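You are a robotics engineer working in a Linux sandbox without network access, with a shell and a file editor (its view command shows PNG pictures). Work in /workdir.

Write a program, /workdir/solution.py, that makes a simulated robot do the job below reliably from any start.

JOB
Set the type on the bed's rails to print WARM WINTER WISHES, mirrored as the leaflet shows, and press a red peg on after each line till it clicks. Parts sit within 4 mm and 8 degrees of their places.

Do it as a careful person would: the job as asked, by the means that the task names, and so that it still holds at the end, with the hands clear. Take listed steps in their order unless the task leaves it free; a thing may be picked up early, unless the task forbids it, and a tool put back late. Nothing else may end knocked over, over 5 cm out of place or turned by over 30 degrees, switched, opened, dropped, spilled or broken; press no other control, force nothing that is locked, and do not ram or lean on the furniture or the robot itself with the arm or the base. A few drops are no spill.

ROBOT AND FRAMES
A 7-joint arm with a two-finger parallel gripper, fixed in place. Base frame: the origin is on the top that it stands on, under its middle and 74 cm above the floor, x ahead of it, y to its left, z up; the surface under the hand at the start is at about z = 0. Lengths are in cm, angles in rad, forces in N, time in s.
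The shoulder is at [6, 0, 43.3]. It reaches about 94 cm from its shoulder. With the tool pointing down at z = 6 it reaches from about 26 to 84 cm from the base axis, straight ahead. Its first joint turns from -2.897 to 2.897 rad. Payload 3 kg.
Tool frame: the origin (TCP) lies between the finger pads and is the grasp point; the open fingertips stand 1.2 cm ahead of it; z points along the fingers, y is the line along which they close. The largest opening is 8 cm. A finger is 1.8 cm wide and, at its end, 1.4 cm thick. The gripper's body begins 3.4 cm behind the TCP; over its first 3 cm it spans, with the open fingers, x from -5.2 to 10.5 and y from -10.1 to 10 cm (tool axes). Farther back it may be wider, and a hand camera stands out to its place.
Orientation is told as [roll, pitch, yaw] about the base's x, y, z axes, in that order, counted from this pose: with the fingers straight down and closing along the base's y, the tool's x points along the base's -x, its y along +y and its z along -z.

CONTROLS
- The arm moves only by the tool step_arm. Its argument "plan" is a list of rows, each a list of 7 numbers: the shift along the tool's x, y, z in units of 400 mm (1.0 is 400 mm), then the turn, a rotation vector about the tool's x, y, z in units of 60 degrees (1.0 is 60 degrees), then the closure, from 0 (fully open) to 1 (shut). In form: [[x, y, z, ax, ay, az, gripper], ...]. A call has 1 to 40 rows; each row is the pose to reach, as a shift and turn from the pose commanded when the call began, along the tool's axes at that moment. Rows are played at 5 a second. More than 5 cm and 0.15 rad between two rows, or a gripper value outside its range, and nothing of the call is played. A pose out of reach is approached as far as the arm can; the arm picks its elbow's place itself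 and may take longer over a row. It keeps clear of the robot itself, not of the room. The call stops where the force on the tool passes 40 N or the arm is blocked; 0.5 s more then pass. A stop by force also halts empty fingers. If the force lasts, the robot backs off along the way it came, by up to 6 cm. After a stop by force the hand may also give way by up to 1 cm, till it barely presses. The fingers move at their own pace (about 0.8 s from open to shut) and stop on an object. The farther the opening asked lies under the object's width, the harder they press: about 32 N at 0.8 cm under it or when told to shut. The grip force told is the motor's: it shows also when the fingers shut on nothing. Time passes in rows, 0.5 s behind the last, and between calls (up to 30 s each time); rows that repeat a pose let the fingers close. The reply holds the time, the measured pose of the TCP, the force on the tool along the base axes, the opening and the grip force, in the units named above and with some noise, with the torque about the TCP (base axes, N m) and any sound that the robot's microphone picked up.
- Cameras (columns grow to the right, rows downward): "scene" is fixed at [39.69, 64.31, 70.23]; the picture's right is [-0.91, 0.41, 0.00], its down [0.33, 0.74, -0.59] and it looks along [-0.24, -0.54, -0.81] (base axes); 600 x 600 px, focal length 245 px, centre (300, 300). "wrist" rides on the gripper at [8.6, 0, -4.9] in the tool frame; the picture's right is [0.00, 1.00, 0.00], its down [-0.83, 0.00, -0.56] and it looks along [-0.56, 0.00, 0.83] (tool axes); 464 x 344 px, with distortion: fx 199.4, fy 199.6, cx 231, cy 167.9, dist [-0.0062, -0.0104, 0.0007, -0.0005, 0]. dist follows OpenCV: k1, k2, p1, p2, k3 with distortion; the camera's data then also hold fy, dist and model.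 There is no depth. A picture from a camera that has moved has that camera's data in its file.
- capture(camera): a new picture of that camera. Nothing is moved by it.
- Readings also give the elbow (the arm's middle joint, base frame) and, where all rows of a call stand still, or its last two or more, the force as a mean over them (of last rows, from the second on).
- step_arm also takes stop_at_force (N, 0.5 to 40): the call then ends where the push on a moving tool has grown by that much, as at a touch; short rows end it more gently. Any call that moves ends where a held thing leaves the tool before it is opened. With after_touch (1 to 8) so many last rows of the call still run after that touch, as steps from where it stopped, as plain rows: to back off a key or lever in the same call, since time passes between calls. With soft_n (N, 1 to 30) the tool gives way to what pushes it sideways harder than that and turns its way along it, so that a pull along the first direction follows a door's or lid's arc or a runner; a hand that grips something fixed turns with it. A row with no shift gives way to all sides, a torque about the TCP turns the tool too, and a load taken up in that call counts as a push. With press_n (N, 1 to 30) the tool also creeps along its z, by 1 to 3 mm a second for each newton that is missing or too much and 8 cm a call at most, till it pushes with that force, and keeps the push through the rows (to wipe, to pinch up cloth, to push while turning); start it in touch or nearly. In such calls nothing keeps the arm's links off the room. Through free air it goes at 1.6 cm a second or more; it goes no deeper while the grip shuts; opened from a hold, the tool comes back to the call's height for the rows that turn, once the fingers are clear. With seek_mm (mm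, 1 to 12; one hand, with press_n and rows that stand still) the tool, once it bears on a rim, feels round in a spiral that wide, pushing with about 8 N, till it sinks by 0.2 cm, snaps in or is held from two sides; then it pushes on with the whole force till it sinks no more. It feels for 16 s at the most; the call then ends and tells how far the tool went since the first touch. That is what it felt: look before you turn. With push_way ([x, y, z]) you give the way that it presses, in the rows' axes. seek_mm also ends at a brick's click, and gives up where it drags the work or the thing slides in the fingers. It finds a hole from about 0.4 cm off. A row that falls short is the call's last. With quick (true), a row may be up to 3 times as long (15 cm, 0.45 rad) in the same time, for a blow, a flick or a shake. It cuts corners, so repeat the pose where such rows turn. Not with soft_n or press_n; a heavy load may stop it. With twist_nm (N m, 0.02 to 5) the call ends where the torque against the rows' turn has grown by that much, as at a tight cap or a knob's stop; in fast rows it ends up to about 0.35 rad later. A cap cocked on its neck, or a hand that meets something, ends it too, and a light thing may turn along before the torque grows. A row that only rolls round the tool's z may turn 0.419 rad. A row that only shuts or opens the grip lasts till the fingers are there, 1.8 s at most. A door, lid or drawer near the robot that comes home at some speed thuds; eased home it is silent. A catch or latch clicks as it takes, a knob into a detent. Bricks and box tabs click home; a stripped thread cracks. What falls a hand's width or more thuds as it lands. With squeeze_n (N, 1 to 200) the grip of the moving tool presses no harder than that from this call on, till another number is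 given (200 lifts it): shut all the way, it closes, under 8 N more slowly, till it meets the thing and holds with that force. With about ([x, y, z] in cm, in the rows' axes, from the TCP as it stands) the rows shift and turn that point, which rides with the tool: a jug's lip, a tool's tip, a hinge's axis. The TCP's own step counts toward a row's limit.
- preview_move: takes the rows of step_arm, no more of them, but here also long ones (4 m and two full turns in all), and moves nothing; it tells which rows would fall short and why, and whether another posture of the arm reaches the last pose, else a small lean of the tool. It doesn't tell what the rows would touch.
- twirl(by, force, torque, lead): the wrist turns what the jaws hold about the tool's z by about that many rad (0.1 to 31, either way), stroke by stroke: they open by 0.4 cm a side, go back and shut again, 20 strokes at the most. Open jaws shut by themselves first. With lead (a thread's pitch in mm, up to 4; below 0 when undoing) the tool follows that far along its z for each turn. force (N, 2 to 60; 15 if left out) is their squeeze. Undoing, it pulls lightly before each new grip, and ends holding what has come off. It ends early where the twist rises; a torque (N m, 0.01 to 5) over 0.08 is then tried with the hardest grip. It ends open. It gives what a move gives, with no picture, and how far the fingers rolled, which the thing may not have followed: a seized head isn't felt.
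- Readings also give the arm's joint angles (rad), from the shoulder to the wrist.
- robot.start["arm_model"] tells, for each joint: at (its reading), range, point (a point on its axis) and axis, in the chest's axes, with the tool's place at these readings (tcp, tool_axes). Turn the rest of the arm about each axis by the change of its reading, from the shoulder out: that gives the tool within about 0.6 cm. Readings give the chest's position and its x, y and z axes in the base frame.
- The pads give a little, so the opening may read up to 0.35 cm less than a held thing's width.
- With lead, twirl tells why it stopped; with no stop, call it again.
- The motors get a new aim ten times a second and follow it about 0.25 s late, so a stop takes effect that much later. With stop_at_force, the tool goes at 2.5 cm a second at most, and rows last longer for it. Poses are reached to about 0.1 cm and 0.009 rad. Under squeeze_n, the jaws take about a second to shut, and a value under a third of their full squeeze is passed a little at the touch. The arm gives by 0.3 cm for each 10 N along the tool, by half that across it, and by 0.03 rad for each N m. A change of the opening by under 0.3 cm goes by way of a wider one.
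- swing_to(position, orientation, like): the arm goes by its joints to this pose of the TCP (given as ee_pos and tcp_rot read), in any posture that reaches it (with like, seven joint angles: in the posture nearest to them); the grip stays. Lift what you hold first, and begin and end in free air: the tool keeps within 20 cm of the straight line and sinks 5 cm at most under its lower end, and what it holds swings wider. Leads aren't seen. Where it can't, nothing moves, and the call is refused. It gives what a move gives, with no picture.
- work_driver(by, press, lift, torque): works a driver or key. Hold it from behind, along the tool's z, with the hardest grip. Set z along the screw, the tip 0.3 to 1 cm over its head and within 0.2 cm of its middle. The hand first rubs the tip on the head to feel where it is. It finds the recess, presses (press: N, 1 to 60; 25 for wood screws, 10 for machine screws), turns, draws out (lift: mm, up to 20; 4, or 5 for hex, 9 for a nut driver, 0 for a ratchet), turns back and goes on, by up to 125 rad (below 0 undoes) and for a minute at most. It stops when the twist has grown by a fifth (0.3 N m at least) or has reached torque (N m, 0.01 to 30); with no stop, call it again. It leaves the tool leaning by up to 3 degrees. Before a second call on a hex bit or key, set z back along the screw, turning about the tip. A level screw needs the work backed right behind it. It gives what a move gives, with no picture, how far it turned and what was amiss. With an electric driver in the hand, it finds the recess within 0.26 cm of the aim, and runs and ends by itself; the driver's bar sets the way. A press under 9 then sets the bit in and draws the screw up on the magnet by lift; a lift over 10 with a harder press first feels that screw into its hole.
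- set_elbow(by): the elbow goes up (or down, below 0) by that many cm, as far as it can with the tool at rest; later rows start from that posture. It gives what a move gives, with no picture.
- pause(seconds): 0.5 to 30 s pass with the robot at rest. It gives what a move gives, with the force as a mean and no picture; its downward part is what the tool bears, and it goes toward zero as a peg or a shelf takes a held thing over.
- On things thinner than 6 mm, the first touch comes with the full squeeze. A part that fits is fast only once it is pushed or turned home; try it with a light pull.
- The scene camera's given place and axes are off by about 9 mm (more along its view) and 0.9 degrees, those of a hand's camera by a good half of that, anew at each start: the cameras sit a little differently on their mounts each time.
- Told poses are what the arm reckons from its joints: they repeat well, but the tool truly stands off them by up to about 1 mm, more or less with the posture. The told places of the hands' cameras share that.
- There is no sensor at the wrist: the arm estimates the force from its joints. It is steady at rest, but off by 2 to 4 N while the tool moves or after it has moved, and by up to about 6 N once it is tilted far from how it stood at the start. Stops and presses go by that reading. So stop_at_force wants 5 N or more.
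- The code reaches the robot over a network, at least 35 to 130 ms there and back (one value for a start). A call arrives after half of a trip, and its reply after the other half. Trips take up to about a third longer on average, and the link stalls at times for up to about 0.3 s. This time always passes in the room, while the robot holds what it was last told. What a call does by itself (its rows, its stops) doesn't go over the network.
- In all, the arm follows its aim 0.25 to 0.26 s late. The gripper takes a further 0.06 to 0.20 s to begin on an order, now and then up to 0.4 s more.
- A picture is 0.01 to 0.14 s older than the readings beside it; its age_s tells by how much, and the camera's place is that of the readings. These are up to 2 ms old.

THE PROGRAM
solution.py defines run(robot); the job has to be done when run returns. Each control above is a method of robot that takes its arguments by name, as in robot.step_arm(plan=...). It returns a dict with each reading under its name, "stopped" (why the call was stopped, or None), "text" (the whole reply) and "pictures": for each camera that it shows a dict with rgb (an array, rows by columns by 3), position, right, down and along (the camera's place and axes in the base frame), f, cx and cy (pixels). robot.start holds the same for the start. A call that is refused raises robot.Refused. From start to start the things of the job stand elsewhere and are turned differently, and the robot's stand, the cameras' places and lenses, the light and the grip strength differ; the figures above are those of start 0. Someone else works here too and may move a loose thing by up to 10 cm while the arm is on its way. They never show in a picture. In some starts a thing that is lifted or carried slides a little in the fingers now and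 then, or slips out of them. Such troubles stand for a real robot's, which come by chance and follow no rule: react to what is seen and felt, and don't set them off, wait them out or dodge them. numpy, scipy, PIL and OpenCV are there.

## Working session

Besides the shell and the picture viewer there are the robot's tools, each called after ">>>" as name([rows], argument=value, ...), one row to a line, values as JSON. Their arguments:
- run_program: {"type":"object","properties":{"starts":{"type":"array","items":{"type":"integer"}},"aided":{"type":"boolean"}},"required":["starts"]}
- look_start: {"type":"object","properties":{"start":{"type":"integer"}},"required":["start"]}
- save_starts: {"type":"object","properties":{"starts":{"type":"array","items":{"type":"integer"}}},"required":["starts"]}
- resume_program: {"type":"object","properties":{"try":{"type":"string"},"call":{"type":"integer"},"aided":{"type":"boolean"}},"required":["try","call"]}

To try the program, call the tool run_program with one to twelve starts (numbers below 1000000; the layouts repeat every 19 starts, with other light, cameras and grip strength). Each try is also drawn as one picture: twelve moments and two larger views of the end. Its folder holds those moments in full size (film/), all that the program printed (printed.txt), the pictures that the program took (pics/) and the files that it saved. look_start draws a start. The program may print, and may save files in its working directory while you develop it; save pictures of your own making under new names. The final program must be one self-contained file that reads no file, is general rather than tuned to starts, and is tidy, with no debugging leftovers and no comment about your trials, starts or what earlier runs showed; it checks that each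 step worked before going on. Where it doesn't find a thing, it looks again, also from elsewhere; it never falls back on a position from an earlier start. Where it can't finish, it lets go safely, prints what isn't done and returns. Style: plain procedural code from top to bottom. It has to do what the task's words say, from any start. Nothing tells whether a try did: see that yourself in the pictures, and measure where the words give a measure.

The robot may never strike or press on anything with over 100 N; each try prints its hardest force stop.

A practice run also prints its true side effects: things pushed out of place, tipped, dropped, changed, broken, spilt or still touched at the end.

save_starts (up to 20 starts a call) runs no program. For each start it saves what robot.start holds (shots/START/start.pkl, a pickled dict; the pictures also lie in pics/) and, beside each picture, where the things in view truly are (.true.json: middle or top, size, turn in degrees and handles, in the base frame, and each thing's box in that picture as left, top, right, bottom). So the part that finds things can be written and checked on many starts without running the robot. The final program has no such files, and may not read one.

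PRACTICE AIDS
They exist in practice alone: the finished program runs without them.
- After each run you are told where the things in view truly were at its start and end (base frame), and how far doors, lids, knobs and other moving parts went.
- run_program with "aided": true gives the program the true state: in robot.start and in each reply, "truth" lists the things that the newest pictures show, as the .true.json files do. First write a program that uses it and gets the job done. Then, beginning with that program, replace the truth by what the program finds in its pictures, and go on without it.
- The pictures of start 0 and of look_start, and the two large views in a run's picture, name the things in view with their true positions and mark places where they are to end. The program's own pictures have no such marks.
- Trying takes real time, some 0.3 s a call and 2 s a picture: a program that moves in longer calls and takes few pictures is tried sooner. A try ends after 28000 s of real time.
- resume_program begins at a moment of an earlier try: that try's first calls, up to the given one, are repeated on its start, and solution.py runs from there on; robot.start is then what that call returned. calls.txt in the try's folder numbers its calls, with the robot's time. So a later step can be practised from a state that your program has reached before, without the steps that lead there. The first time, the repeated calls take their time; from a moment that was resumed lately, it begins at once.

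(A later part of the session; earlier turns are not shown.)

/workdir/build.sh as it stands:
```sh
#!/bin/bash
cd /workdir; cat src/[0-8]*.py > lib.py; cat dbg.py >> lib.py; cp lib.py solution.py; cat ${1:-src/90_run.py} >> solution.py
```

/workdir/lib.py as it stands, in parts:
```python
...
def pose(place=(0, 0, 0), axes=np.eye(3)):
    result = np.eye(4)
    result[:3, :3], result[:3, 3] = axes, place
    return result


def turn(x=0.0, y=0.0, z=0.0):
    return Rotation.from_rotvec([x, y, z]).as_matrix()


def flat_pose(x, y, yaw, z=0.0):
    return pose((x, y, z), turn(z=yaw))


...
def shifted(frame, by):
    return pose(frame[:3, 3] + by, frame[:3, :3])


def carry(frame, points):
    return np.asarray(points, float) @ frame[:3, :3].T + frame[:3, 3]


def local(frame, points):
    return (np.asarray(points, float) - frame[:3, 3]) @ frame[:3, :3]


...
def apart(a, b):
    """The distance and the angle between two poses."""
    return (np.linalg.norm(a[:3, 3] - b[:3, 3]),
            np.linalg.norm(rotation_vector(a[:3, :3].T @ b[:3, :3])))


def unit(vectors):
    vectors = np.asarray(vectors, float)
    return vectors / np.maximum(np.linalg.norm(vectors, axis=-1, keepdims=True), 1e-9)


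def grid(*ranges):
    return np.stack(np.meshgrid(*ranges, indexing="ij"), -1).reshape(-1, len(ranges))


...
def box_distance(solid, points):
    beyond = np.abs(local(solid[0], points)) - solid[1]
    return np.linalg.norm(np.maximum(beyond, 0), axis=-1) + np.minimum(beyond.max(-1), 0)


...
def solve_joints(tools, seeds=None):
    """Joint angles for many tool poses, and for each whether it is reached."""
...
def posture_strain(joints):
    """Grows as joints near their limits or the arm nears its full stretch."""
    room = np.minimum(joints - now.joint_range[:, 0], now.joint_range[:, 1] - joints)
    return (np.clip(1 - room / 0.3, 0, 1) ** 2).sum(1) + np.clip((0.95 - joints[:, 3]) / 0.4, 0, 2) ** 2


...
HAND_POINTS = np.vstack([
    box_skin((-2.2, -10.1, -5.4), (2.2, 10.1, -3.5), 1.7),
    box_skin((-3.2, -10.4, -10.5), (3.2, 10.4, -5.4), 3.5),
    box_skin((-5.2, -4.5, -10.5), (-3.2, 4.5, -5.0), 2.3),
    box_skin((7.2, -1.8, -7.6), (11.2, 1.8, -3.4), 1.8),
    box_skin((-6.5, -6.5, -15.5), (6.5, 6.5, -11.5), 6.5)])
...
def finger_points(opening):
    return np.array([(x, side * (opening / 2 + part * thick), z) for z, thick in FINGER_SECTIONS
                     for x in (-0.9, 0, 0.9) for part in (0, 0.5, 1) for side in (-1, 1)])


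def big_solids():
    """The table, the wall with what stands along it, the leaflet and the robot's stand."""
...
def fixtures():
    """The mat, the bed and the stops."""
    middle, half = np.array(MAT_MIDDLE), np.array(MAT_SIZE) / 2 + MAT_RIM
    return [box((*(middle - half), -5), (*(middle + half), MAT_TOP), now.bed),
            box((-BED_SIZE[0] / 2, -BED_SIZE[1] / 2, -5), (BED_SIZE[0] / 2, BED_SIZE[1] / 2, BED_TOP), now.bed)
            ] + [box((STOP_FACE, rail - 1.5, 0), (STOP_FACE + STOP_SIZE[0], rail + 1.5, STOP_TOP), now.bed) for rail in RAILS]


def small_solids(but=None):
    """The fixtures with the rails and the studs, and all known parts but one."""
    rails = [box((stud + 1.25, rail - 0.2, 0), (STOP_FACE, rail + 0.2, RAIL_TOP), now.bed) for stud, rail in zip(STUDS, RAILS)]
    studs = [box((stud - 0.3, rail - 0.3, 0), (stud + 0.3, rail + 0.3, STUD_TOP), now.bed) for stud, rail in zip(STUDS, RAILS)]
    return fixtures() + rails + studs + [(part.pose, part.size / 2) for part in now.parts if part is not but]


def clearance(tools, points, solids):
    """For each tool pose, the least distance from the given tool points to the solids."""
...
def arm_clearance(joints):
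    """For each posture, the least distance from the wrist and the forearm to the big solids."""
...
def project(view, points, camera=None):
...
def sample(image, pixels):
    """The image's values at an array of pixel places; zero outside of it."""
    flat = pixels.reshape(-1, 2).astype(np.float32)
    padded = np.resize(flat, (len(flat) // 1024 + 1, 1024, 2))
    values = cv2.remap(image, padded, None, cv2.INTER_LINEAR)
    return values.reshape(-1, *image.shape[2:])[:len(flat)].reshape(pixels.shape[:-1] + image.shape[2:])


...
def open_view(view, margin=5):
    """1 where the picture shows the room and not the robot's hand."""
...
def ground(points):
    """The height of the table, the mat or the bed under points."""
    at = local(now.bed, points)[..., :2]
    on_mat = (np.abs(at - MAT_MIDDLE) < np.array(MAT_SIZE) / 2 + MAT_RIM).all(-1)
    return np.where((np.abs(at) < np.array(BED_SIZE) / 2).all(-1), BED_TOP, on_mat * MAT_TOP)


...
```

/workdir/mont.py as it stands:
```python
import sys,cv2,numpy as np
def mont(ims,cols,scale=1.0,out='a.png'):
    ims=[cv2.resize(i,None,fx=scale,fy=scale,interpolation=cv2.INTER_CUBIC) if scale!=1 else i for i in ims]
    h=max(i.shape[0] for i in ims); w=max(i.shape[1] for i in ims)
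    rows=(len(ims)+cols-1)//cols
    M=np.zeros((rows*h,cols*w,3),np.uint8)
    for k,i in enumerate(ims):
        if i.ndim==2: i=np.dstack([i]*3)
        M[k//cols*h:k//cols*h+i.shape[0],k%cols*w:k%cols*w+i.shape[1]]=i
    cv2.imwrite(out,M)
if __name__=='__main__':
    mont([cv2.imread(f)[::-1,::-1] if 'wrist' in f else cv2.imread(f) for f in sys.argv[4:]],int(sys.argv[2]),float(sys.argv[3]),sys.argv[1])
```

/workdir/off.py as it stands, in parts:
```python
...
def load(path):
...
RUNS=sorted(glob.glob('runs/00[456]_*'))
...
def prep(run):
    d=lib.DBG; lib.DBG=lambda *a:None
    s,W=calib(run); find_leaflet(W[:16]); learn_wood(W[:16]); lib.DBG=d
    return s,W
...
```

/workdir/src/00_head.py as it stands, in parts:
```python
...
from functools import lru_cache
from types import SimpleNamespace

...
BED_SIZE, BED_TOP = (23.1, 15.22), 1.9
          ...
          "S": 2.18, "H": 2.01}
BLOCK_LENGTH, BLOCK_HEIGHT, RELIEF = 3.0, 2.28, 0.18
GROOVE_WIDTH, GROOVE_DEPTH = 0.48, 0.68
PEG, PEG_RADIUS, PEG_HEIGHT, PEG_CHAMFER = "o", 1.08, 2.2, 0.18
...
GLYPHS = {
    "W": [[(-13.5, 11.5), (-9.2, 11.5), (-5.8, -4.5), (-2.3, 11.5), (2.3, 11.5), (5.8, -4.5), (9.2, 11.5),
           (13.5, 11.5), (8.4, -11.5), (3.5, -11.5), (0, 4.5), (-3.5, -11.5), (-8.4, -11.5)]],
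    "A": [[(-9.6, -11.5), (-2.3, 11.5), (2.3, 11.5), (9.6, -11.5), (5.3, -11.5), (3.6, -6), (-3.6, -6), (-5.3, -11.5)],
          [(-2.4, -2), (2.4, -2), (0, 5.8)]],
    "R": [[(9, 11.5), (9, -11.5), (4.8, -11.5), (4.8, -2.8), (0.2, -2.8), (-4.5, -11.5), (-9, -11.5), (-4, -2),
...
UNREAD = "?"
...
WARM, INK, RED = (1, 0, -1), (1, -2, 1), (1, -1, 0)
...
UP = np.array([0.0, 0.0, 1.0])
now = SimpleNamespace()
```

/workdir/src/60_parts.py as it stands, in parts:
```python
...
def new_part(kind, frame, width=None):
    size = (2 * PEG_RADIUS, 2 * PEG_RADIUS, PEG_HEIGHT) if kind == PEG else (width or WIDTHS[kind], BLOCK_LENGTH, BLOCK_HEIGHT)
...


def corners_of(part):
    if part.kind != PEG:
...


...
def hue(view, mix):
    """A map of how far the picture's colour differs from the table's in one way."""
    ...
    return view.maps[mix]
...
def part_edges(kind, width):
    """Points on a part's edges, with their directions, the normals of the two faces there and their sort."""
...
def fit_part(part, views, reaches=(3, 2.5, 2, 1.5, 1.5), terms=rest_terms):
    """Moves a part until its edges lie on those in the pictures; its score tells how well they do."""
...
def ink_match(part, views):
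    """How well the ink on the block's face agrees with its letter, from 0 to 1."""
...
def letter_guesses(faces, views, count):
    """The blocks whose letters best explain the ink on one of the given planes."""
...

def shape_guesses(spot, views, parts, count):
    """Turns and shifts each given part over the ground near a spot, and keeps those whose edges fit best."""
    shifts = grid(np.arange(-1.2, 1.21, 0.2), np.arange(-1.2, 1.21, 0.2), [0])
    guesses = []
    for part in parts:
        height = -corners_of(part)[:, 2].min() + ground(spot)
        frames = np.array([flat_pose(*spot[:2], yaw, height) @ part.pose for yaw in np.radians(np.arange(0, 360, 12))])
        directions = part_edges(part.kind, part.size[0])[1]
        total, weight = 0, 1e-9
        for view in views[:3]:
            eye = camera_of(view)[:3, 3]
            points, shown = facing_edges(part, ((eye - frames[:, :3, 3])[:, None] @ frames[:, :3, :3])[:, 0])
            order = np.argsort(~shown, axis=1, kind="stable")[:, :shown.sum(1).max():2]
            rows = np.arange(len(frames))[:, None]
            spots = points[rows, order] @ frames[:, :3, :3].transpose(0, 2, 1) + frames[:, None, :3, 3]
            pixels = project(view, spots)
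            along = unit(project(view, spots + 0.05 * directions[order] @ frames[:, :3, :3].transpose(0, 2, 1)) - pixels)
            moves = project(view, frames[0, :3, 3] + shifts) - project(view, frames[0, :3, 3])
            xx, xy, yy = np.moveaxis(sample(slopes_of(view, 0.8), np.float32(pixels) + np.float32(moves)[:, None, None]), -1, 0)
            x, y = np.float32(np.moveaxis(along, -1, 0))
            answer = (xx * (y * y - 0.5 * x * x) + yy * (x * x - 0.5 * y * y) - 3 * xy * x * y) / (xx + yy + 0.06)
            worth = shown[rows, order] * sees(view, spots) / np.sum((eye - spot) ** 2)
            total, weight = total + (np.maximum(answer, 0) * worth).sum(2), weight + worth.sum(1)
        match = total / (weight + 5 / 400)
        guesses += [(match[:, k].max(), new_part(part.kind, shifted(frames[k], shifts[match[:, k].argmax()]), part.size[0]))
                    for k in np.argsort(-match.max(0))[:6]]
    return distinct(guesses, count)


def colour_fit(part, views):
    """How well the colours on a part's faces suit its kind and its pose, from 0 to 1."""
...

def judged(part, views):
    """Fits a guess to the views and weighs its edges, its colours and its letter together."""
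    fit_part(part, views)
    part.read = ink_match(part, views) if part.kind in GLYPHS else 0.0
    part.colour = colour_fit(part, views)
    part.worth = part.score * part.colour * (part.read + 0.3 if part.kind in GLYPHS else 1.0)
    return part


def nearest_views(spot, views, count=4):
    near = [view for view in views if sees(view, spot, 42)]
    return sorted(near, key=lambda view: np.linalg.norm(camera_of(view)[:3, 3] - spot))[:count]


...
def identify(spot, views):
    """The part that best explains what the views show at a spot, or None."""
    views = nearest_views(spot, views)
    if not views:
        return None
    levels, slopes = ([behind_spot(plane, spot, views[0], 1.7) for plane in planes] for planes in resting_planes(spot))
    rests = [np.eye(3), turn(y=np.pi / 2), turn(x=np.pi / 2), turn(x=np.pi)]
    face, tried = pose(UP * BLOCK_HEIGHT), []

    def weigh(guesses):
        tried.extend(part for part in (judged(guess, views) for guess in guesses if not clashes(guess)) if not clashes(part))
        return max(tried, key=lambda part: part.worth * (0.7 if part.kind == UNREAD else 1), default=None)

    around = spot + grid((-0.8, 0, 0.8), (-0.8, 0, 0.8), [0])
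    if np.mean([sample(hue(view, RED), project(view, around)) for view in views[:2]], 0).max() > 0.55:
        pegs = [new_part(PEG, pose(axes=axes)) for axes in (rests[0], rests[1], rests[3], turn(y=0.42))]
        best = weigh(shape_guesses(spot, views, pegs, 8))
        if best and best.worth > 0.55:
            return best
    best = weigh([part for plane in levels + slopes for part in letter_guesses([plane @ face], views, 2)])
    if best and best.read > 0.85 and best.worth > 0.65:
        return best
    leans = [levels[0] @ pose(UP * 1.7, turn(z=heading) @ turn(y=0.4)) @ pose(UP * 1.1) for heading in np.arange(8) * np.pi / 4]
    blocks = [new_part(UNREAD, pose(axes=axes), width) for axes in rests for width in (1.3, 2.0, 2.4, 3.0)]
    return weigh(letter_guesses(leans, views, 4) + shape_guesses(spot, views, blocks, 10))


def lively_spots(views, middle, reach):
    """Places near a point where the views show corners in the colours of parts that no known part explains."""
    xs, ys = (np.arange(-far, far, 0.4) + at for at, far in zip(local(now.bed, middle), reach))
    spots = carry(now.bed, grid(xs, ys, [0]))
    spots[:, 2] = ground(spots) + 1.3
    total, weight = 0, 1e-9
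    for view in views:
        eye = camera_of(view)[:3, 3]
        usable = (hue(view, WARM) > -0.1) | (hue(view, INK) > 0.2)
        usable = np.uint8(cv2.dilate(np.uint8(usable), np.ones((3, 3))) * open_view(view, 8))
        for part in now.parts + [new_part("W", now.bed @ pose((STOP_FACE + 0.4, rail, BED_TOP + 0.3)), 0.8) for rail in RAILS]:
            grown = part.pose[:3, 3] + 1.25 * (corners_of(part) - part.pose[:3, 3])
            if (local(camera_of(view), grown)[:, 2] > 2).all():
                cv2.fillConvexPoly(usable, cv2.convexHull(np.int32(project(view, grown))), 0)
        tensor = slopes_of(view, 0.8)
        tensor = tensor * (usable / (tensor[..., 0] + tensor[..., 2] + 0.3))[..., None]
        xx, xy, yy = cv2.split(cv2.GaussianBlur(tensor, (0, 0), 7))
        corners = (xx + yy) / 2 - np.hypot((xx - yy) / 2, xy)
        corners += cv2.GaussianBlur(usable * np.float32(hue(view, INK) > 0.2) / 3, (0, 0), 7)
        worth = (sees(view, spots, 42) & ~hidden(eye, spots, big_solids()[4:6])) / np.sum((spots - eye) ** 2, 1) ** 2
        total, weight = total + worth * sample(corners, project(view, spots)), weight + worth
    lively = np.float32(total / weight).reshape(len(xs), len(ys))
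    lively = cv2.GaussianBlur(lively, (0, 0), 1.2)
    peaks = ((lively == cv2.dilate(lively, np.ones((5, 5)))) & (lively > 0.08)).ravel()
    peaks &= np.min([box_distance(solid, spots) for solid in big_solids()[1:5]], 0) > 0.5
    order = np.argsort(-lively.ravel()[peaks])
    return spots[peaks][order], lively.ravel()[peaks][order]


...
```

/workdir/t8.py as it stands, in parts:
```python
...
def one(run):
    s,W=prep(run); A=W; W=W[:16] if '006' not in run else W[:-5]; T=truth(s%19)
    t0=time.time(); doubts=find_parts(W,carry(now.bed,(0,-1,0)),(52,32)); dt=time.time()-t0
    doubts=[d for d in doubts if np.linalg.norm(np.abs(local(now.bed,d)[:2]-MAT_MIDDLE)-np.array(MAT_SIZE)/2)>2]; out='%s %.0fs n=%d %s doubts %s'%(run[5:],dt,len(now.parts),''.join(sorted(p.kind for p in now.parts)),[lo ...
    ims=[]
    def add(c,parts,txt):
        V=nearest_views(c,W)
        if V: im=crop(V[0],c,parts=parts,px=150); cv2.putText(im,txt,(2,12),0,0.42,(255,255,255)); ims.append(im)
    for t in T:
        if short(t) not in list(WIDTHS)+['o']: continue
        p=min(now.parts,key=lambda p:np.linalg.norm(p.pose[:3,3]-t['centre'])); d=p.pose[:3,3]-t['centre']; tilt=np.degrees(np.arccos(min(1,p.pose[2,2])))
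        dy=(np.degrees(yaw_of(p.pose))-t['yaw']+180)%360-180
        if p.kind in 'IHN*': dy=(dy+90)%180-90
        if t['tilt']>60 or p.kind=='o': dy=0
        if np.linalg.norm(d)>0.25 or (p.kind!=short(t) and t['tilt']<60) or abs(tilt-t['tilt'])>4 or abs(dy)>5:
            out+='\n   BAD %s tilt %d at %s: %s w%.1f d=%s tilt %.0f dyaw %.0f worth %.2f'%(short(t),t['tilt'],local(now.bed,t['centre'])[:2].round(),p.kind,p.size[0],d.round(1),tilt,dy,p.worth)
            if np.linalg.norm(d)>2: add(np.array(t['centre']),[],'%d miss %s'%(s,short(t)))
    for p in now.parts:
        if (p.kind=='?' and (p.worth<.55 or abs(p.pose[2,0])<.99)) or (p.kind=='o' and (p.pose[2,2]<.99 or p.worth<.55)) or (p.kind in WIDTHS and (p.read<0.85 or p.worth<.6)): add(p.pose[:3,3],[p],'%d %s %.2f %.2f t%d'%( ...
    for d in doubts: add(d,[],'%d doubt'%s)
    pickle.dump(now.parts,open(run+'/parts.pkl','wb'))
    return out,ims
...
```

View /workdir/a.png

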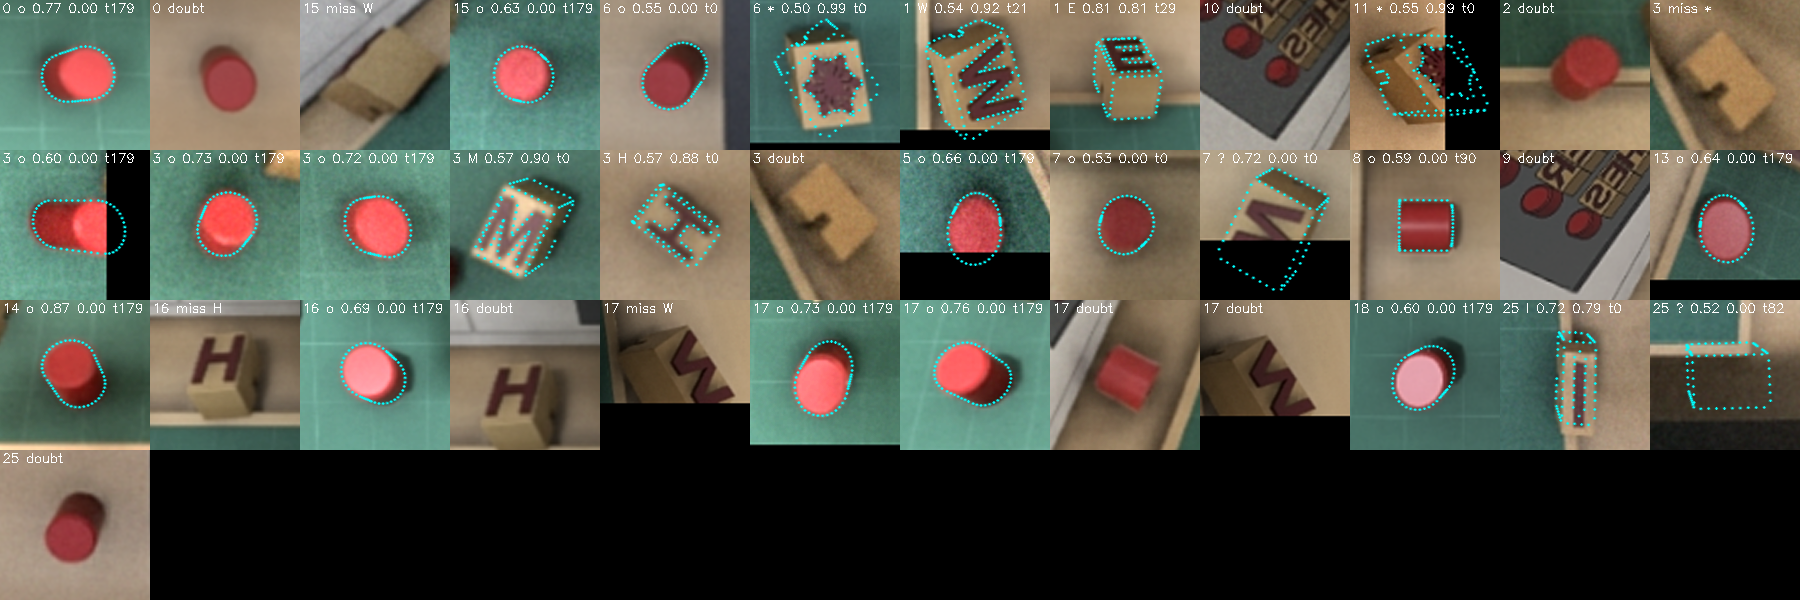

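```bash
cd /workdir && export OMP_NUM_THREADS=1 OPENBLAS_NUM_THREADS=1 && python - <<'E'
p='src/60_parts.py'; s=open(p).read()
old=s[s.index('def shape_guesses'):s.index('        directions = part_edges(part.kind, part.size[0])[1]\n        total')]
new='''def shape_guesses(planes, views, parts, count):
    """Turns and shifts each given part over each plane, and keeps those whose edges fit best."""
    guesses = []
    for plane, part in product(planes, parts):
        shifts = grid(np.arange(-1.4, 1.41, 0.2), np.arange(-1.4, 1.41, 0.2), [0]) @ plane[:3, :3].T
        height, spot = -corners_of(part)[:, 2].min(), plane[:3, 3]
        frames = np.array([plane @ flat_pose(0, 0, yaw, height) @ part.pose for yaw in np.radians(np.arange(0, 360, 12))])
'''
s=s.replace(old,new)
old=s[s.index('    around = spot + grid((-0.8'):s.index('def lively_spots')]
new='''    around = spot + grid((-0.8, 0, 0.8), (-0.8, 0, 0.8), [0])
    if np.mean([sample(hue(view, RED), project(view, around)) for view in views[:2]], 0).max() > 0.55:
        upright, lying = ([new_part(PEG, pose(axes=axes))] for axes in rests[:2])
        best = weigh([part for plane in levels + slopes for part in shape_guesses([plane], views, upright, 1)]
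                     + shape_guesses(levels, views, lying, 3))
        if best and best.worth > 0.6:
            return best
    best = weigh([part for plane in levels + slopes for part in letter_guesses([plane @ face], views, 2)])
    if best and best.kind == "*":
        best = weigh([new_part("*", best.pose @ flat_pose(0, 0, by)) for by in (np.pi / 3, -np.pi / 3)])
    if best and best.read > 0.85 and best.worth > 0.65:
        return best
    leans = [levels[0] @ pose(UP * 1.7, turn(z=heading) @ turn(y=0.4)) @ pose(UP * 1.1) for heading in np.arange(8) * np.pi / 4]
    blocks = [new_part(UNREAD, pose(axes=axes), width) for axes in rests for width in (1.3, 2.0, 2.4, 3.0)]
    return weigh(letter_guesses(leans, views, 4) + shape_guesses(levels, views, blocks, 12))


'''
s=s.replace(old,new)
old=s[s.index('def judged'):s.index('def nearest_views')]
new='''def red_overlap(part, views):
    """How well a peg's outline agrees with the red in the pictures, from 0 to 1."""
    worth = []
    for view in views:
        corners, red = corners_of(part), hue(view, RED)
        inner, outer = (cv2.fillConvexPoly(np.zeros(red.shape, np.uint8), cv2.convexHull(np.int32(16 * project(
            view, part.pose[:3, 3] + scale * (corners - part.pose[:3, 3])))), 1, shift=4) * open_view(view) > 0 for scale in (0.92, 1.3))
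        if inner.sum() > 100:
            is_red = red > max(0.2, 0.5 * np.median(red[inner]))
            worth.append((np.sum(is_red & inner) / np.sum(is_red & outer | inner) / 0.85, inner.sum()))
    return min(1, np.average(np.array(worth)[:, 0], weights=np.array(worth)[:, 1])) if worth else 0.0


def judged(part, views):
    """Fits a guess to the views and weighs its edges, its colours and its letter together."""
    fit_part(part, views)
    part.read = ink_match(part, views) if part.kind in GLYPHS else 0.0
    part.colour = colour_fit(part, views)
    if part.kind == PEG:
        part.worth = np.sqrt(part.score) * part.colour * red_overlap(part, views)
    else:
        part.worth = part.score * part.colour * (part.read + 0.3 if part.kind in GLYPHS else 1.0)
    return part


'''
s=s.replace(old,new)
open(p,'w').write(s)
p='src/00_head.py'; s=open(p).read()
s=s.replace('from types import','from itertools import product\nfrom types import')
open(p,'w').write(s)
E
sed -i "s/p.kind=='o' and (p.pose\[2,2\]<.99 or p.worth<.55)/p.kind=='o' and (p.pose[2,2]<.99 or p.worth<.68)/" t8.py
./build.sh exp1.py && time python t8.py
```

```text
004_start0 5s n=20 *AEEHIIMNRRSSTWWWooo doubts []
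004_start15 9s n=20 *?AEEHIIMNRRSTWWoooo doubts []
   BAD W tilt 29 at [-2. 19.]: o w2.2 d=[15.  11.1  0.2] tilt 0 dyaw 0 worth 0.77
004_start6 7s n=20 *?EEHIIMNRRSSTWWWooo doubts []
005_start1 10s n=20 *?AEEHIIMNRRSSTWWooo doubts []
005_start10 11s n=20 *??AEEHIIMNRSTWWWooo doubts [[-19.0, 27.0]]
   BAD R tilt 90 at [-33. -12.]: ? w1.3 d=[-0.1 -0.1  0.3] tilt 92 dyaw 0 worth 0.75
   BAD S tilt 90 at [ 2. 20.]: ? w1.3 d=[-0.1 -0.1  0.4] tilt 90 dyaw 0 worth 0.74
005_start11 9s n=20 *?AEEHIIMNRSSTWWWooo doubts []
005_start2 8s n=20 *?AEEHIIMNRRSTWWWooo doubts []
   BAD N tilt 19 at [-29.  20.]: N w2.0 d=[0.2 0.3 0.1] tilt 24 dyaw -0 worth 0.62
005_start3 16s n=19 AEEHIIMNRRSSTWWWooo doubts [[24.0, 20.0]]
   BAD * tilt 90 at [23. 21.]: I w1.3 d=[-1.1 -6.1  0.3] tilt 24 dyaw 0 worth 0.65
005_start4 8s n=20 *AEEHIIMNRRSSTWWWooo doubts []
005_start5 10s n=20 *??EEHIMNRRSSTWWWooo doubts []
005_start7 8s n=20 *?AEEHIIMNRRSSTWWooo doubts []
   BAD W tilt 0 at [-20. -23.]: ? w3.0 d=[-0.2 -0.  -0.1] tilt 0 dyaw -90 worth 0.72
005_start8 10s n=20 *?AEEHIIMNRSSTWWWooo doubts []
005_start9 8s n=20 *AEEHIIMNRRSSTWWWooo doubts [[-20.0, 27.0]]
006_start13 11s n=20 *??EEHIIMNRRSTWWWooo doubts []
   BAD R tilt 0 at [-32.   6.]: R w2.1 d=[-0.2  0.2 -0.1] tilt 0 dyaw -0 worth 0.95
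006_start14 9s n=20 *?AEEHIINRRSSTWWWooo doubts []
006_start16 11s n=19 *??AEEIINRRSSWWWooo doubts [[4.0, 21.0]]
   BAD H tilt 21 at [ 4. 20.]: W w3.0 d=[-0.5  6.5  0.1] tilt 24 dyaw -107 worth 0.85
006_start17 9s n=19 *?AEHIIMNRRSSTWWooo doubts [[-6.0, -13.0]]
   BAD W tilt 20 at [ -6. -11.]: I w1.3 d=[12.   8.7  0.4] tilt 0 dyaw -44 worth 0.98
006_start18 12s n=20 *??AEEHIIMNRRSWWWooo doubts []
006_start19 7s n=20 *AEEHIIMNRRSSTWWWooo doubts []
006_start25 11s n=21 *??EEHIIMNRRSSTWWWooo doubts []
   BAD I tilt 0 at [34. 10.]: I w1.3 d=[ 0.4 -0.1 -0. ] tilt 0 dyaw 0 worth 0.72
006_start34 7s n=20 *AEEHIIMNRRSSTWWWooo doubts []
real	1m51.104s
user	3m19.514s
sys	0m3.671s
```

View /workdir/a.png

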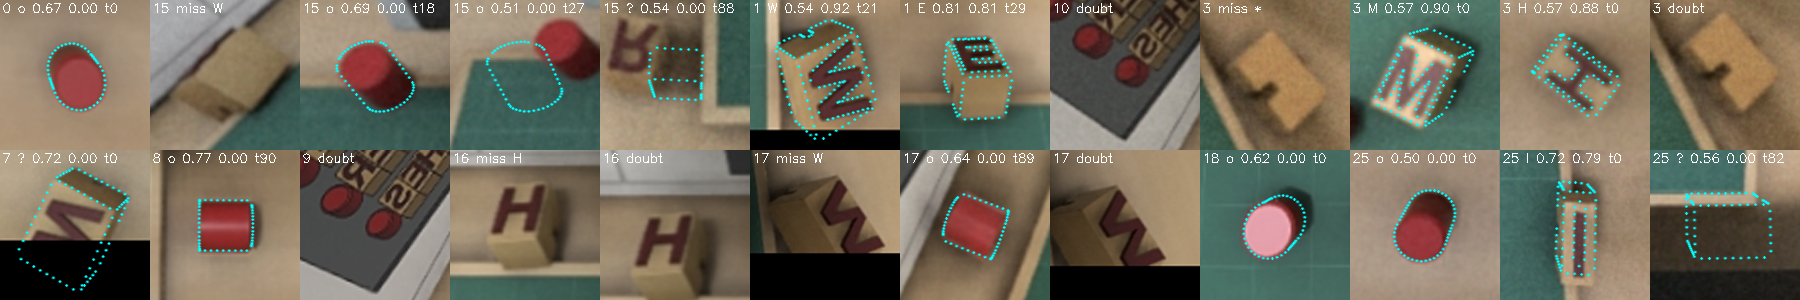

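```bash
cd /workdir && grep -v travel runs/006_start13/log.txt | awk -F']' '{print $2"]", $(NF-1)"]"}' | cut -c1-90 | head -30; ls runs/006_start13; head -5 runs/006_start13/calls.txt | cut -c1-200
```

```text
 0.67 [25.0, 43.0]  0.67 [25.0, 43.0]
 0 8 1 [32.67, 42.95, 22.36]  [0.51, 0.04]
 0 0 1 [25.29, 44.24, 13.0]  [0.41, 0.05]
 0 0 1 [30.87, 43.05, 10.53]  [0.58, 0.05]
 0 0 1 [25.65, 41.96, 13.01]  [0.44, 0.05]
 -14 19 1 [44.86, 55.12, 14.69]  [0.69, 0.08]
 -12 -14 1 [13.92, 54.96, 16.4]  [0.5, 0.05]
 -33 -11 1 [17.0, 76.03, 16.38]  [0.62, 0.05]
 -37 5 1 [25.77, 78.47, 15.96]  [0.65, 0.03]
 -33 18 1 [45.28, 72.01, 14.98]  [0.93, 0.07]
 -11 19 1 [46.46, 54.02, 15.53]  [0.4, 0.04]
 11 19 1 [46.44, 32.0, 15.58]  [0.21, 0.05]
 32 18 1 [47.48, 10.93, 15.03]  [0.81, 0.05]
 34 4 1 [35.56, 9.05, 15.23]  [0.6, 0.06]
 29 -8 1 [26.69, 13.99, 13.17]  [0.47, 0.05]
 9 -14 1 [13.92, 34.02, 16.41]  [0.4, 0.05]
 14 19 1 [44.9, 30.82, 14.69]  [0.44, 0.07]
 calib [0.64, -0.21, 0.5]  [24.37, 43.64]
 calib [0.65, -0.21, 0.51]  [24.37, 43.64]
 leaflet [1.3, 23.73]  leaflet [1.3, 23.73]
 -6 0 1 [24.41, 47.94, 10.04]  [0.49, 0.06]
 -6 0 1 [24.41, 51.32, 10.08]  [0.6, 0.03]
 -5 0 1 [26.12, 48.66, 10.06]  [0.42, 0.03]
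 5 0 1 [25.6, 35.25, 9.44]  [0.51, 0.06]
 5 0 1 [26.12, 38.58, 10.03]  [0.73, 0.04]
cal.pkl
calls.txt
film
film.png
log.txt
parts.pkl
pics
printed.txt
solution.py
views.pkl
1 2.4 s step_arm
2 2.5 s capture
3 5.4 s step_arm
4 5.4 s capture
5 8.7 s step_arm
```

```bash
cd /workdir && cat > src/70_grasp.py <<'E'


# ---------------------------------------------------------------- choosing grasps and places

def pinch_frames(part):
    """Tool axes that lie square to a part and point most nearly down, each with the part's width between the pads."""
    frames = []
    for spin in np.radians(np.arange(0, 90, 15)) if part.kind == PEG else [0]:
        ways = (part.pose[:3, :3] @ turn(z=spin)).T
        for k, side in product(range(3), (-1, 1)):
            ahead = min((sign * ways[j] for j in range(3) if j != k for sign in (-1, 1)), key=lambda way: way[2])
            if abs(ways[k, 2]) < 0.62:
                frames.append((np.c_[np.cross(side * ways[k], ahead), side * ways[k], ahead], part.size[k]))
    return frames


def grasp_of(part, square, width, lean=0.0, skew=(0.0, 0.0), offset=(0, 0, 0)):
    """A grasp that leans about the closing line and lies askew to the part by the given angles."""
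    twist = square @ turn(x=skew[0], z=skew[1]) @ square.T
    axes, middle = twist @ square @ turn(y=lean), part.pose[:3, 3]
    corners = (corners_of(part) - middle) @ axes
    tool = pose(middle + offset - axes[:, 2] * np.clip(-corners[:, 2].min() - 0.25 - 0.6 * abs(np.sin(2 * lean)), 0.3, 1.2), axes)
    span = 2 * np.abs(corners[:, 1]).max()
    tips = carry(tool, finger_points(span + 0.6)[:18])
    rise = rising_way(tool)
    tool = shifted(tool, rise * max(0, (ground(tips) + 0.25 - tips[:, 2]).max()) / rise[2])
    held = pose(middle, twist @ part.pose[:3, :3])
    pads = local(held, carry(tool, grid(np.linspace(-0.8, 0.8, 5), [0], np.linspace(-0.5, 1.1, 5))))
    cover = np.mean((np.abs(pads) < part.size / 2).all(1))
    return SimpleNamespace(tool=tool, grip=np.linalg.inv(tool) @ held, width=width, span=span, cover=cover,
                           cost=0.6 * abs(lean) + 5 * np.hypot(*skew) + 3 * max(0, 0.5 - cover))


def rising_way(tool):
    """The most upward way that runs along the pads."""
    return unit(UP - tool[:3, 1] * tool[2, 1])


def hand_costs(tools, openings, but, lift=5.0):
    """The cost and the posture for working at each tool pose, coming from above; infinite where that can't be done."""
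    tools, openings = np.array(tools), np.broadcast_to(np.round(openings, 1), len(tools))
    costs, postures = np.full(len(tools), np.inf), np.zeros((len(tools), 7))
    solids = big_solids() + small_solids(but)
    rises = np.array([rising_way(tool) for tool in tools])
    body, fingers = clearance(tools, HAND_POINTS, solids), np.zeros(len(tools))
    for opening in np.unique(openings):
        chosen = (openings == opening) & (body > 0.3)
        if chosen.any():
            sweep = tools[chosen].copy()
            fingers[chosen] = 3
            for _ in range(4):
                fingers[chosen] = np.minimum(fingers[chosen], clearance(sweep, finger_points(opening), solids))
                sweep[:, :3, 3] += 0.7 * rises[chosen]
    free = np.flatnonzero(fingers > 0.1)
    if len(free):
        above = tools[free].copy()
        above[:, :3, 3] += lift * rises[free]
        high, reached_high = solve_joints(above)
        low, reached_low = solve_joints(tools[free], high)
        room = np.min([body[free], arm_clearance(low), arm_clearance(high), clearance(above, HAND_POINTS, solids)], 0)
        cost = (posture_strain(low) + posture_strain(high)) / 2 + np.clip(1.3 - room, 0, 1) + 4 * np.clip(0.22 - fingers[free], 0, 1)
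        costs[free], postures[free] = np.where(reached_high & reached_low & (room > 0.3), cost, np.inf), high
    return costs, postures


def best_grasp(part, grasps):
    """The cheapest of the grasps that the hand can make, with its opening and posture, or None."""
    grasps = [grasp for grasp in grasps if grasp.cover > 0.25 and grasp.tool[2, 2] < -0.45 and np.isfinite(grasp.cost)]
    best = None
    for slack, extra in ((1.4, 0.0), (0.7, 0.4)) if grasps else ():
        costs, postures = hand_costs([grasp.tool for grasp in grasps], [grasp.span + slack for grasp in grasps], part)
        costs += extra + np.array([grasp.cost for grasp in grasps]) + 0.25 * np.abs(postures - now.joints).max(1)
        k = costs.argmin()
        if np.isfinite(costs[k]) and (best is None or costs[k] < best.total):
            best = SimpleNamespace(**vars(grasps[k]), total=costs[k], opening=grasps[k].span + slack, posture=postures[k])
    return best


def direct_grasp(part, goal):
    """A grasp from straight over the part's face with which it can also be set at its goal."""
    grasps = []
    for square, width in pinch_frames(part):
        if square[:, 2] @ part.pose[:3, 2] > -0.9 or part.kind != PEG and abs(square[:, 1] @ part.pose[:3, 1]) < 0.9:
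            continue
        for flip, lean in product((0, np.pi) if part.kind in SYMMETRIC + PEG else (0,), (0, -0.12, 0.12)):
            spin = np.arctan2(*(square[:, 1] @ part.pose[:3, :2])[::-1]) - np.pi / 2 if part.kind == PEG else 0
            turned = new_part(part.kind, part.pose @ flat_pose(0, 0, flip + spin))
            aside = 0 if part.kind == PEG else max(0, 1.15 + abs(lean) - part.size[0] / 2)
            grasp = grasp_of(turned, square, width, lean, offset=-aside * turned.pose[:3, 0])
            grasp.cost += 4 * abs(lean)
            grasps.append(grasp)
    if grasps:
        costs, _ = hand_costs([goal @ pose(UP * 0.1) @ np.linalg.inv(grasp.grip) for grasp in grasps], grasps[0].width, part, 3.0)
        for grasp, cost in zip(grasps, costs):
            grasp.cost += cost
    return best_grasp(part, grasps)
E
python - <<'E'
p='/workdir/src/00_head.py'; s=open(p).read()
s=s.replace('BLOCK_LENGTH, BLOCK_HEIGHT, RELIEF =','SYMMETRIC = "HIN*"\nBLOCK_LENGTH, BLOCK_HEIGHT, RELIEF =')
open(p,'w').write(s)
E
cat > t12.py <<'E'
from off import *
import time
for run in RUNS:
    s,W=prep(run); now.parts=pickle.load(open(run+'/parts.pkl','rb')); out=[]; t0=time.time()
    for p in now.parts:
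        if p.kind=='?': continue
        goal=now.bed@pose((0,0,BED_TOP+BLOCK_HEIGHT/2+.6)) if p.kind!='o' else now.bed@pose((-7,0,BED_TOP+2.4))
        g=direct_grasp(p,goal)
        if g is None or g.total>2: out.append('%s t%d %s %s'%(p.kind,np.degrees(np.arccos(min(1,p.pose[2,2]))),local(now.bed,p.pose[:3,3])[:2].round().astype(int),'-' if g is None else round(g.total,1)))
    print(s,'%.1fs'%(time.time()-t0),out)
E
export OMP_NUM_THREADS=1 OPENBLAS_NUM_THREADS=1; ./build.sh exp1.py; python t12.py
```

```text
0 3.0s ['R t0 [ 11 -11] -', 'S t0 [39 -3] -', 'M t0 [  9 -18] -']
15 3.3s ['o t18 [-28  18] -', 'o t27 [-28  16] -', 'W t0 [ 39 -10] -', 'M t0 [30 -2] -', 'I t0 [-38  14] -']
6 2.6s ['o t0 [  3 -20] -', '* t0 [16  1] -', 'S t0 [37  3] -', 'H t0 [21 -3] -']
1 2.8s ['E t29 [-27  19] -', 'I t0 [33 -2] -']
10 2.8s ['M t0 [18 16] -', 'W t0 [25 -2] -', 'H t0 [31  3] -', 'W t0 [-10  18] -']
11 2.9s ['W t18 [36 13] -', 'E t0 [-37   2] -', 'S t0 [29  1] -', 'S t0 [22  2] 2.9', 'I t0 [37  3] 2.1']
2 3.0s ['M t0 [38 -3] -', 'N t24 [-29  20] -']
3 2.7s ['o t0 [21 -4] 2.7', 'E t0 [-37   5] -', 'W t0 [-1 16] -', 'M t0 [26 -1] -', 'H t0 [39  2] 2.1', 'T t19 [-36   0] -', 'I t0 [-37  14] -']
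4 3.2s ['S t0 [38  3] 2.2', 'H t0 [23 -1] 2.3', 'E t20 [-25  20] -', 'I t0 [ 13 -14] -']
5 3.0s ['S t0 [30  1] -', 'W t19 [35 -1] 2.4', 'S t0 [ 3 18] -']
7 2.9s ['* t24 [35  3] 3.2', 'R t0 [-38  15] -', 'M t26 [11 19] -', 'W t26 [ 3 19] -']
8 2.4s ['o t90 [37  7] -', 'R t0 [-32  15] -', 'M t29 [22 19] -', 'N t0 [-38  -7] -']
9 2.9s ['E t30 [35  6] 3.1', 'M t0 [33  0] -']
13 2.8s ['W t0 [38 -3] -', 'R t0 [-32   6] -', 'E t0 [30 -2] -', 'S t0 [21 -1] -']
14 3.1s ['E t0 [27  4] -', 'H t0 [22 -3] -', 'N t0 [-13  18] -', 'W t0 [  8 -18] -', 'T t0 [-23  16] -']
16 2.5s ['W t0 [-25   0] -', 'S t0 [  3 -13] -', 'W t24 [-3 19] -', 'I t0 [36 -6] -']
17 2.3s ['o t89 [-14  21] -', 'S t28 [ 6 19] -']
18 2.8s ['R t0 [-37   8] -', 'W t0 [31  0] -', 'M t0 [24 -3] -', 'S t22 [11 20] -', 'I t0 [38  4] -']
19 2.9s ['R t0 [ 11 -11] -', 'S t0 [39 -3] -', 'M t0 [  9 -18] -']
25 2.5s ['o t0 [  3 -20] -', 'S t0 [37  3] -', '* t0 [16  1] -', 'W t0 [18 17] -', 'H t0 [21 -3] -']
34 3.0s ['W t0 [ 38 -10] -', 'M t0 [30 -2] -', 'W t28 [-2 19] -', 'I t0 [-38  14] -']
```

```bash
cd /workdir && cat >> src/70_grasp.py <<'E'


def landings(part, grip):
    """Ways to set a held part down on level ground: tool poses over the origin, their costs and the turns still due."""
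    results = []
    held = new_part(part.kind, grip, part.size[0])
    ways = [sign * grip[:3, k] for k in range(3) for sign in (-1, 1)]
    if part.kind == PEG:
        side = unit(np.cross(grip[:3, 2], (0, 1, 0)) if abs(grip[1, 2]) < 0.7 else -UP)
        ways = [grip[:3, 2], -grip[:3, 2], side, -side]
    for way in ways:
        if way[2] < 0.1 and abs(way[1]) < 0.7:
            across = unit((0, 1, 0) - way * way[1])
            level = np.array([np.cross(across, way), across, way])
            lean, due = np.arcsin(level[2, 0]), 1 - round(way @ grip[:3, 2])
            for tilt in np.arange(0, 0.41, 0.08):
                axes = turn(y=-np.sign(lean) * tilt * np.sign(level[0, 0] + 1e-9) * -1) @ level
                tool = pose(-axes @ grip[:3, 3], axes)
                tool[2, 3] -= carry(tool, corners_of(held))[:, 2].min()
                if carry(tool, HAND_POINTS)[:, 2].min() > 0.45 and carry(tool, finger_points(4.0))[:, 2].min() > 0.12 and axes[2, 2] < -0.55:
                    results.append((tool, 0.5 * abs(lean) + 4 * tilt + 4 * due, due))
    return results


def shifting_grasp(part):
    """A grasp, however awkward, that lets the part be set down elsewhere and as nearly face up as can be."""
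    skews = [skew for skew in product((0, -0.2, 0.2, -0.4, 0.4), repeat=2) if np.hypot(*skew) < 0.5]
    best = None
    for chosen in (skews[:1], skews[1:]):
        grasps = []
        for (square, width), lean in product(pinch_frames(part), np.arange(-1.2, 1.21, 0.15)):
            if (square @ turn(y=lean))[2, 2] < -0.3:
                landing = min((cost for _, cost, _ in landings(part, grasp_of(part, square, width, lean).grip)), default=np.inf)
                for skew in chosen if np.isfinite(landing) else ():
                    grasps.append(grasp_of(part, square, width, lean, skew))
                    grasps[-1].cost += landing
        best = min(filter(None, (best, best_grasp(part, grasps))), key=lambda grasp: grasp.total, default=None)
        if best and best.total < 3:
            break
    return best


def free_places(part):
    """Level places in the open and in easy reach, the handiest first."""
    spots = carry(now.bed, grid(np.arange(-30, 31, 2.0), np.arange(-20, 13, 2.0), [0]))
    around = ground(spots[:, None] + grid((-3, 0, 3), (-3, 0, 3), [0]))
    spots[:, 2] = around[:, 0]
    others = [(other.pose, other.size / 2) for other in now.parts if other is not part] + fixtures()[1:2]
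    room = np.min([box_distance(solid, spots + UP) for solid in others], 0)
    reach = np.linalg.norm(spots[:, :2] - now.joint_points[0, :2], axis=1)
    costs = 0.02 * np.linalg.norm(spots - part.pose[:3, 3], axis=1) + 0.1 * np.clip(np.abs(reach - 48) - 8, 0, 50) + np.clip(6 - room, 0, 9)
    order = [k for k in np.argsort(costs) if np.ptp(around[k]) == 0 and room[k] > 3]
    kept = []
    for k in order:
        if len(kept) < 6 and all(np.linalg.norm(spots[k] - spots[j]) > 5 for j in kept):
            kept.append(k)
    return spots[kept], costs[kept]


def best_landing(part, grip, opening):
    """The tool pose and posture for setting a held part down in the open, or None."""
    choices = [(flat_pose(*spot[:2], yaw, spot[2]) @ tool, cost + place_cost)
               for tool, cost, _ in sorted(landings(part, grip), key=lambda landing: landing[1])[:8]
               for spot, place_cost in zip(*free_places(part)) for yaw in np.radians(np.arange(0, 360, 30))]
    if not choices:
        return None
    tools, costs = (np.array(column) for column in zip(*choices))
    extra, postures = hand_costs(tools, opening, part)
    costs = costs + extra + 0.25 * np.abs(postures - now.joints).max(1)
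    return (tools[costs.argmin()], postures[costs.argmin()]) if np.isfinite(costs.min()) else None
E
cat > t12.py <<'E'
from off import *
import time
for run in RUNS:
    if len(sys.argv)>1 and run.split('start')[1] not in sys.argv[1:]: continue
    s,W=prep(run); now.parts=pickle.load(open(run+'/parts.pkl','rb')); out=[]; t0=time.time()
    for p in now.parts:
        goal=now.bed@pose((0,0,BED_TOP+BLOCK_HEIGHT/2+.6)) if p.kind!='o' else now.bed@pose((-7,0,BED_TOP+2.4))
        g=direct_grasp(p,goal) if p.kind!='?' else None
        if g is None or g.total>2.5:
            t1=time.time(); g=shifting_grasp(p); l=g and best_landing(p,g.grip,g.opening)
            out.append('%s t%d %s %s'%(p.kind,np.degrees(np.arccos(min(1,p.pose[2,2]))),local(now.bed,p.pose[:3,3])[:2].round().astype(int),'NONE' if g is None else '%.1f tilt%d sk%d cv%.1f'%(g.total,np.degrees(np.arccos(-g.tool[2,2])),np.degrees(apart(g.tool@g.grip,p.pose)[1]),g.cover))+(' NOLAND' if not l else ' ->%d/%d'%(np.degrees(np.arccos(-l[0][2,2])),np.degrees(np.arccos(min(1,(l[0]@g.grip)[2,2])))))+' %.0fs'%(time.time()-t1))
    print(s,out,flush=True)
E
export OMP_NUM_THREADS=1 OPENBLAS_NUM_THREADS=1; ./build.sh exp1.py; python t12.py 0 1 2 3 8 17
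```

```text
0 ['R t0 [ 11 -11] 0.9 tilt17 sk0 cv0.8 ->17/0 1s', 'S t0 [39 -3] 1.1 tilt42 sk0 cv0.8 ->42/0 1s', 'M t0 [  9 -18] 1.2 tilt34 sk0 cv0.8 ->34/0 1s']
1 ['E t29 [-27  19] 1.0 tilt4 sk0 cv0.8 ->34/0 1s', '? t90 [-36   7] 3.3 tilt17 sk0 cv0.8 ->54/18 2s', 'I t0 [33 -2] 0.8 tilt25 sk0 cv0.8 ->25/0 1s']
2 ['M t0 [38 -3] 1.6 tilt25 sk0 cv0.8 ->25/0 1s', 'N t24 [-29  20] 0.8 tilt7 sk0 cv0.8 ->17/0 1s', '? t90 [ 0 21] 5.7 tilt8 sk11 cv0.8 ->8/90 1s']
3 ['o t0 [21 -4] 1.3 tilt42 sk0 cv0.8 ->42/0 1s', 'E t0 [-37   5] 1.0 tilt8 sk0 cv0.8 ->8/0 1s', 'W t0 [-1 16] 0.2 tilt0 sk0 cv0.8 ->0/0 1s', 'M t0 [26 -1] 1.0 tilt34 sk0 cv0.8 ->34/0 1s', 'T t19 [-36   0] 1.2 tilt3 sk0 cv0.8 ->17/0 1s', 'I t0 [-37  14] 1.8 tilt25 sk0 cv0.6 ->25/0 1s']
8 ['o t90 [37  7] 2.9 tilt43 sk0 cv0.8 ->24/22 1s', 'R t0 [-32  15] 1.5 tilt34 sk0 cv0.8 ->34/0 1s', 'M t29 [22 19] 1.1 tilt4 sk0 cv0.8 ->16/9 1s', 'N t0 [-38  -7] 1.2 tilt17 sk0 cv0.8 ->17/0 1s', '? t90 [-14  21] 4.6 tilt8 sk0 cv0.8 ->8/90 1s']
17 ['o t89 [-14  21] 4.5 tilt8 sk0 cv0.8 ->8/90 5s', 'S t28 [ 6 19] 2.0 tilt6 sk0 cv0.8 ->25/9 1s', '? t89 [29 21] 4.1 tilt16 sk11 cv0.8 ->49/22 2s']/workdir/lib.py:1188: RuntimeWarning: invalid value encountered in arcsin
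  lean, due = np.arcsin(level[2, 0]), 1 - round(way @ grip[:3, 2])
```

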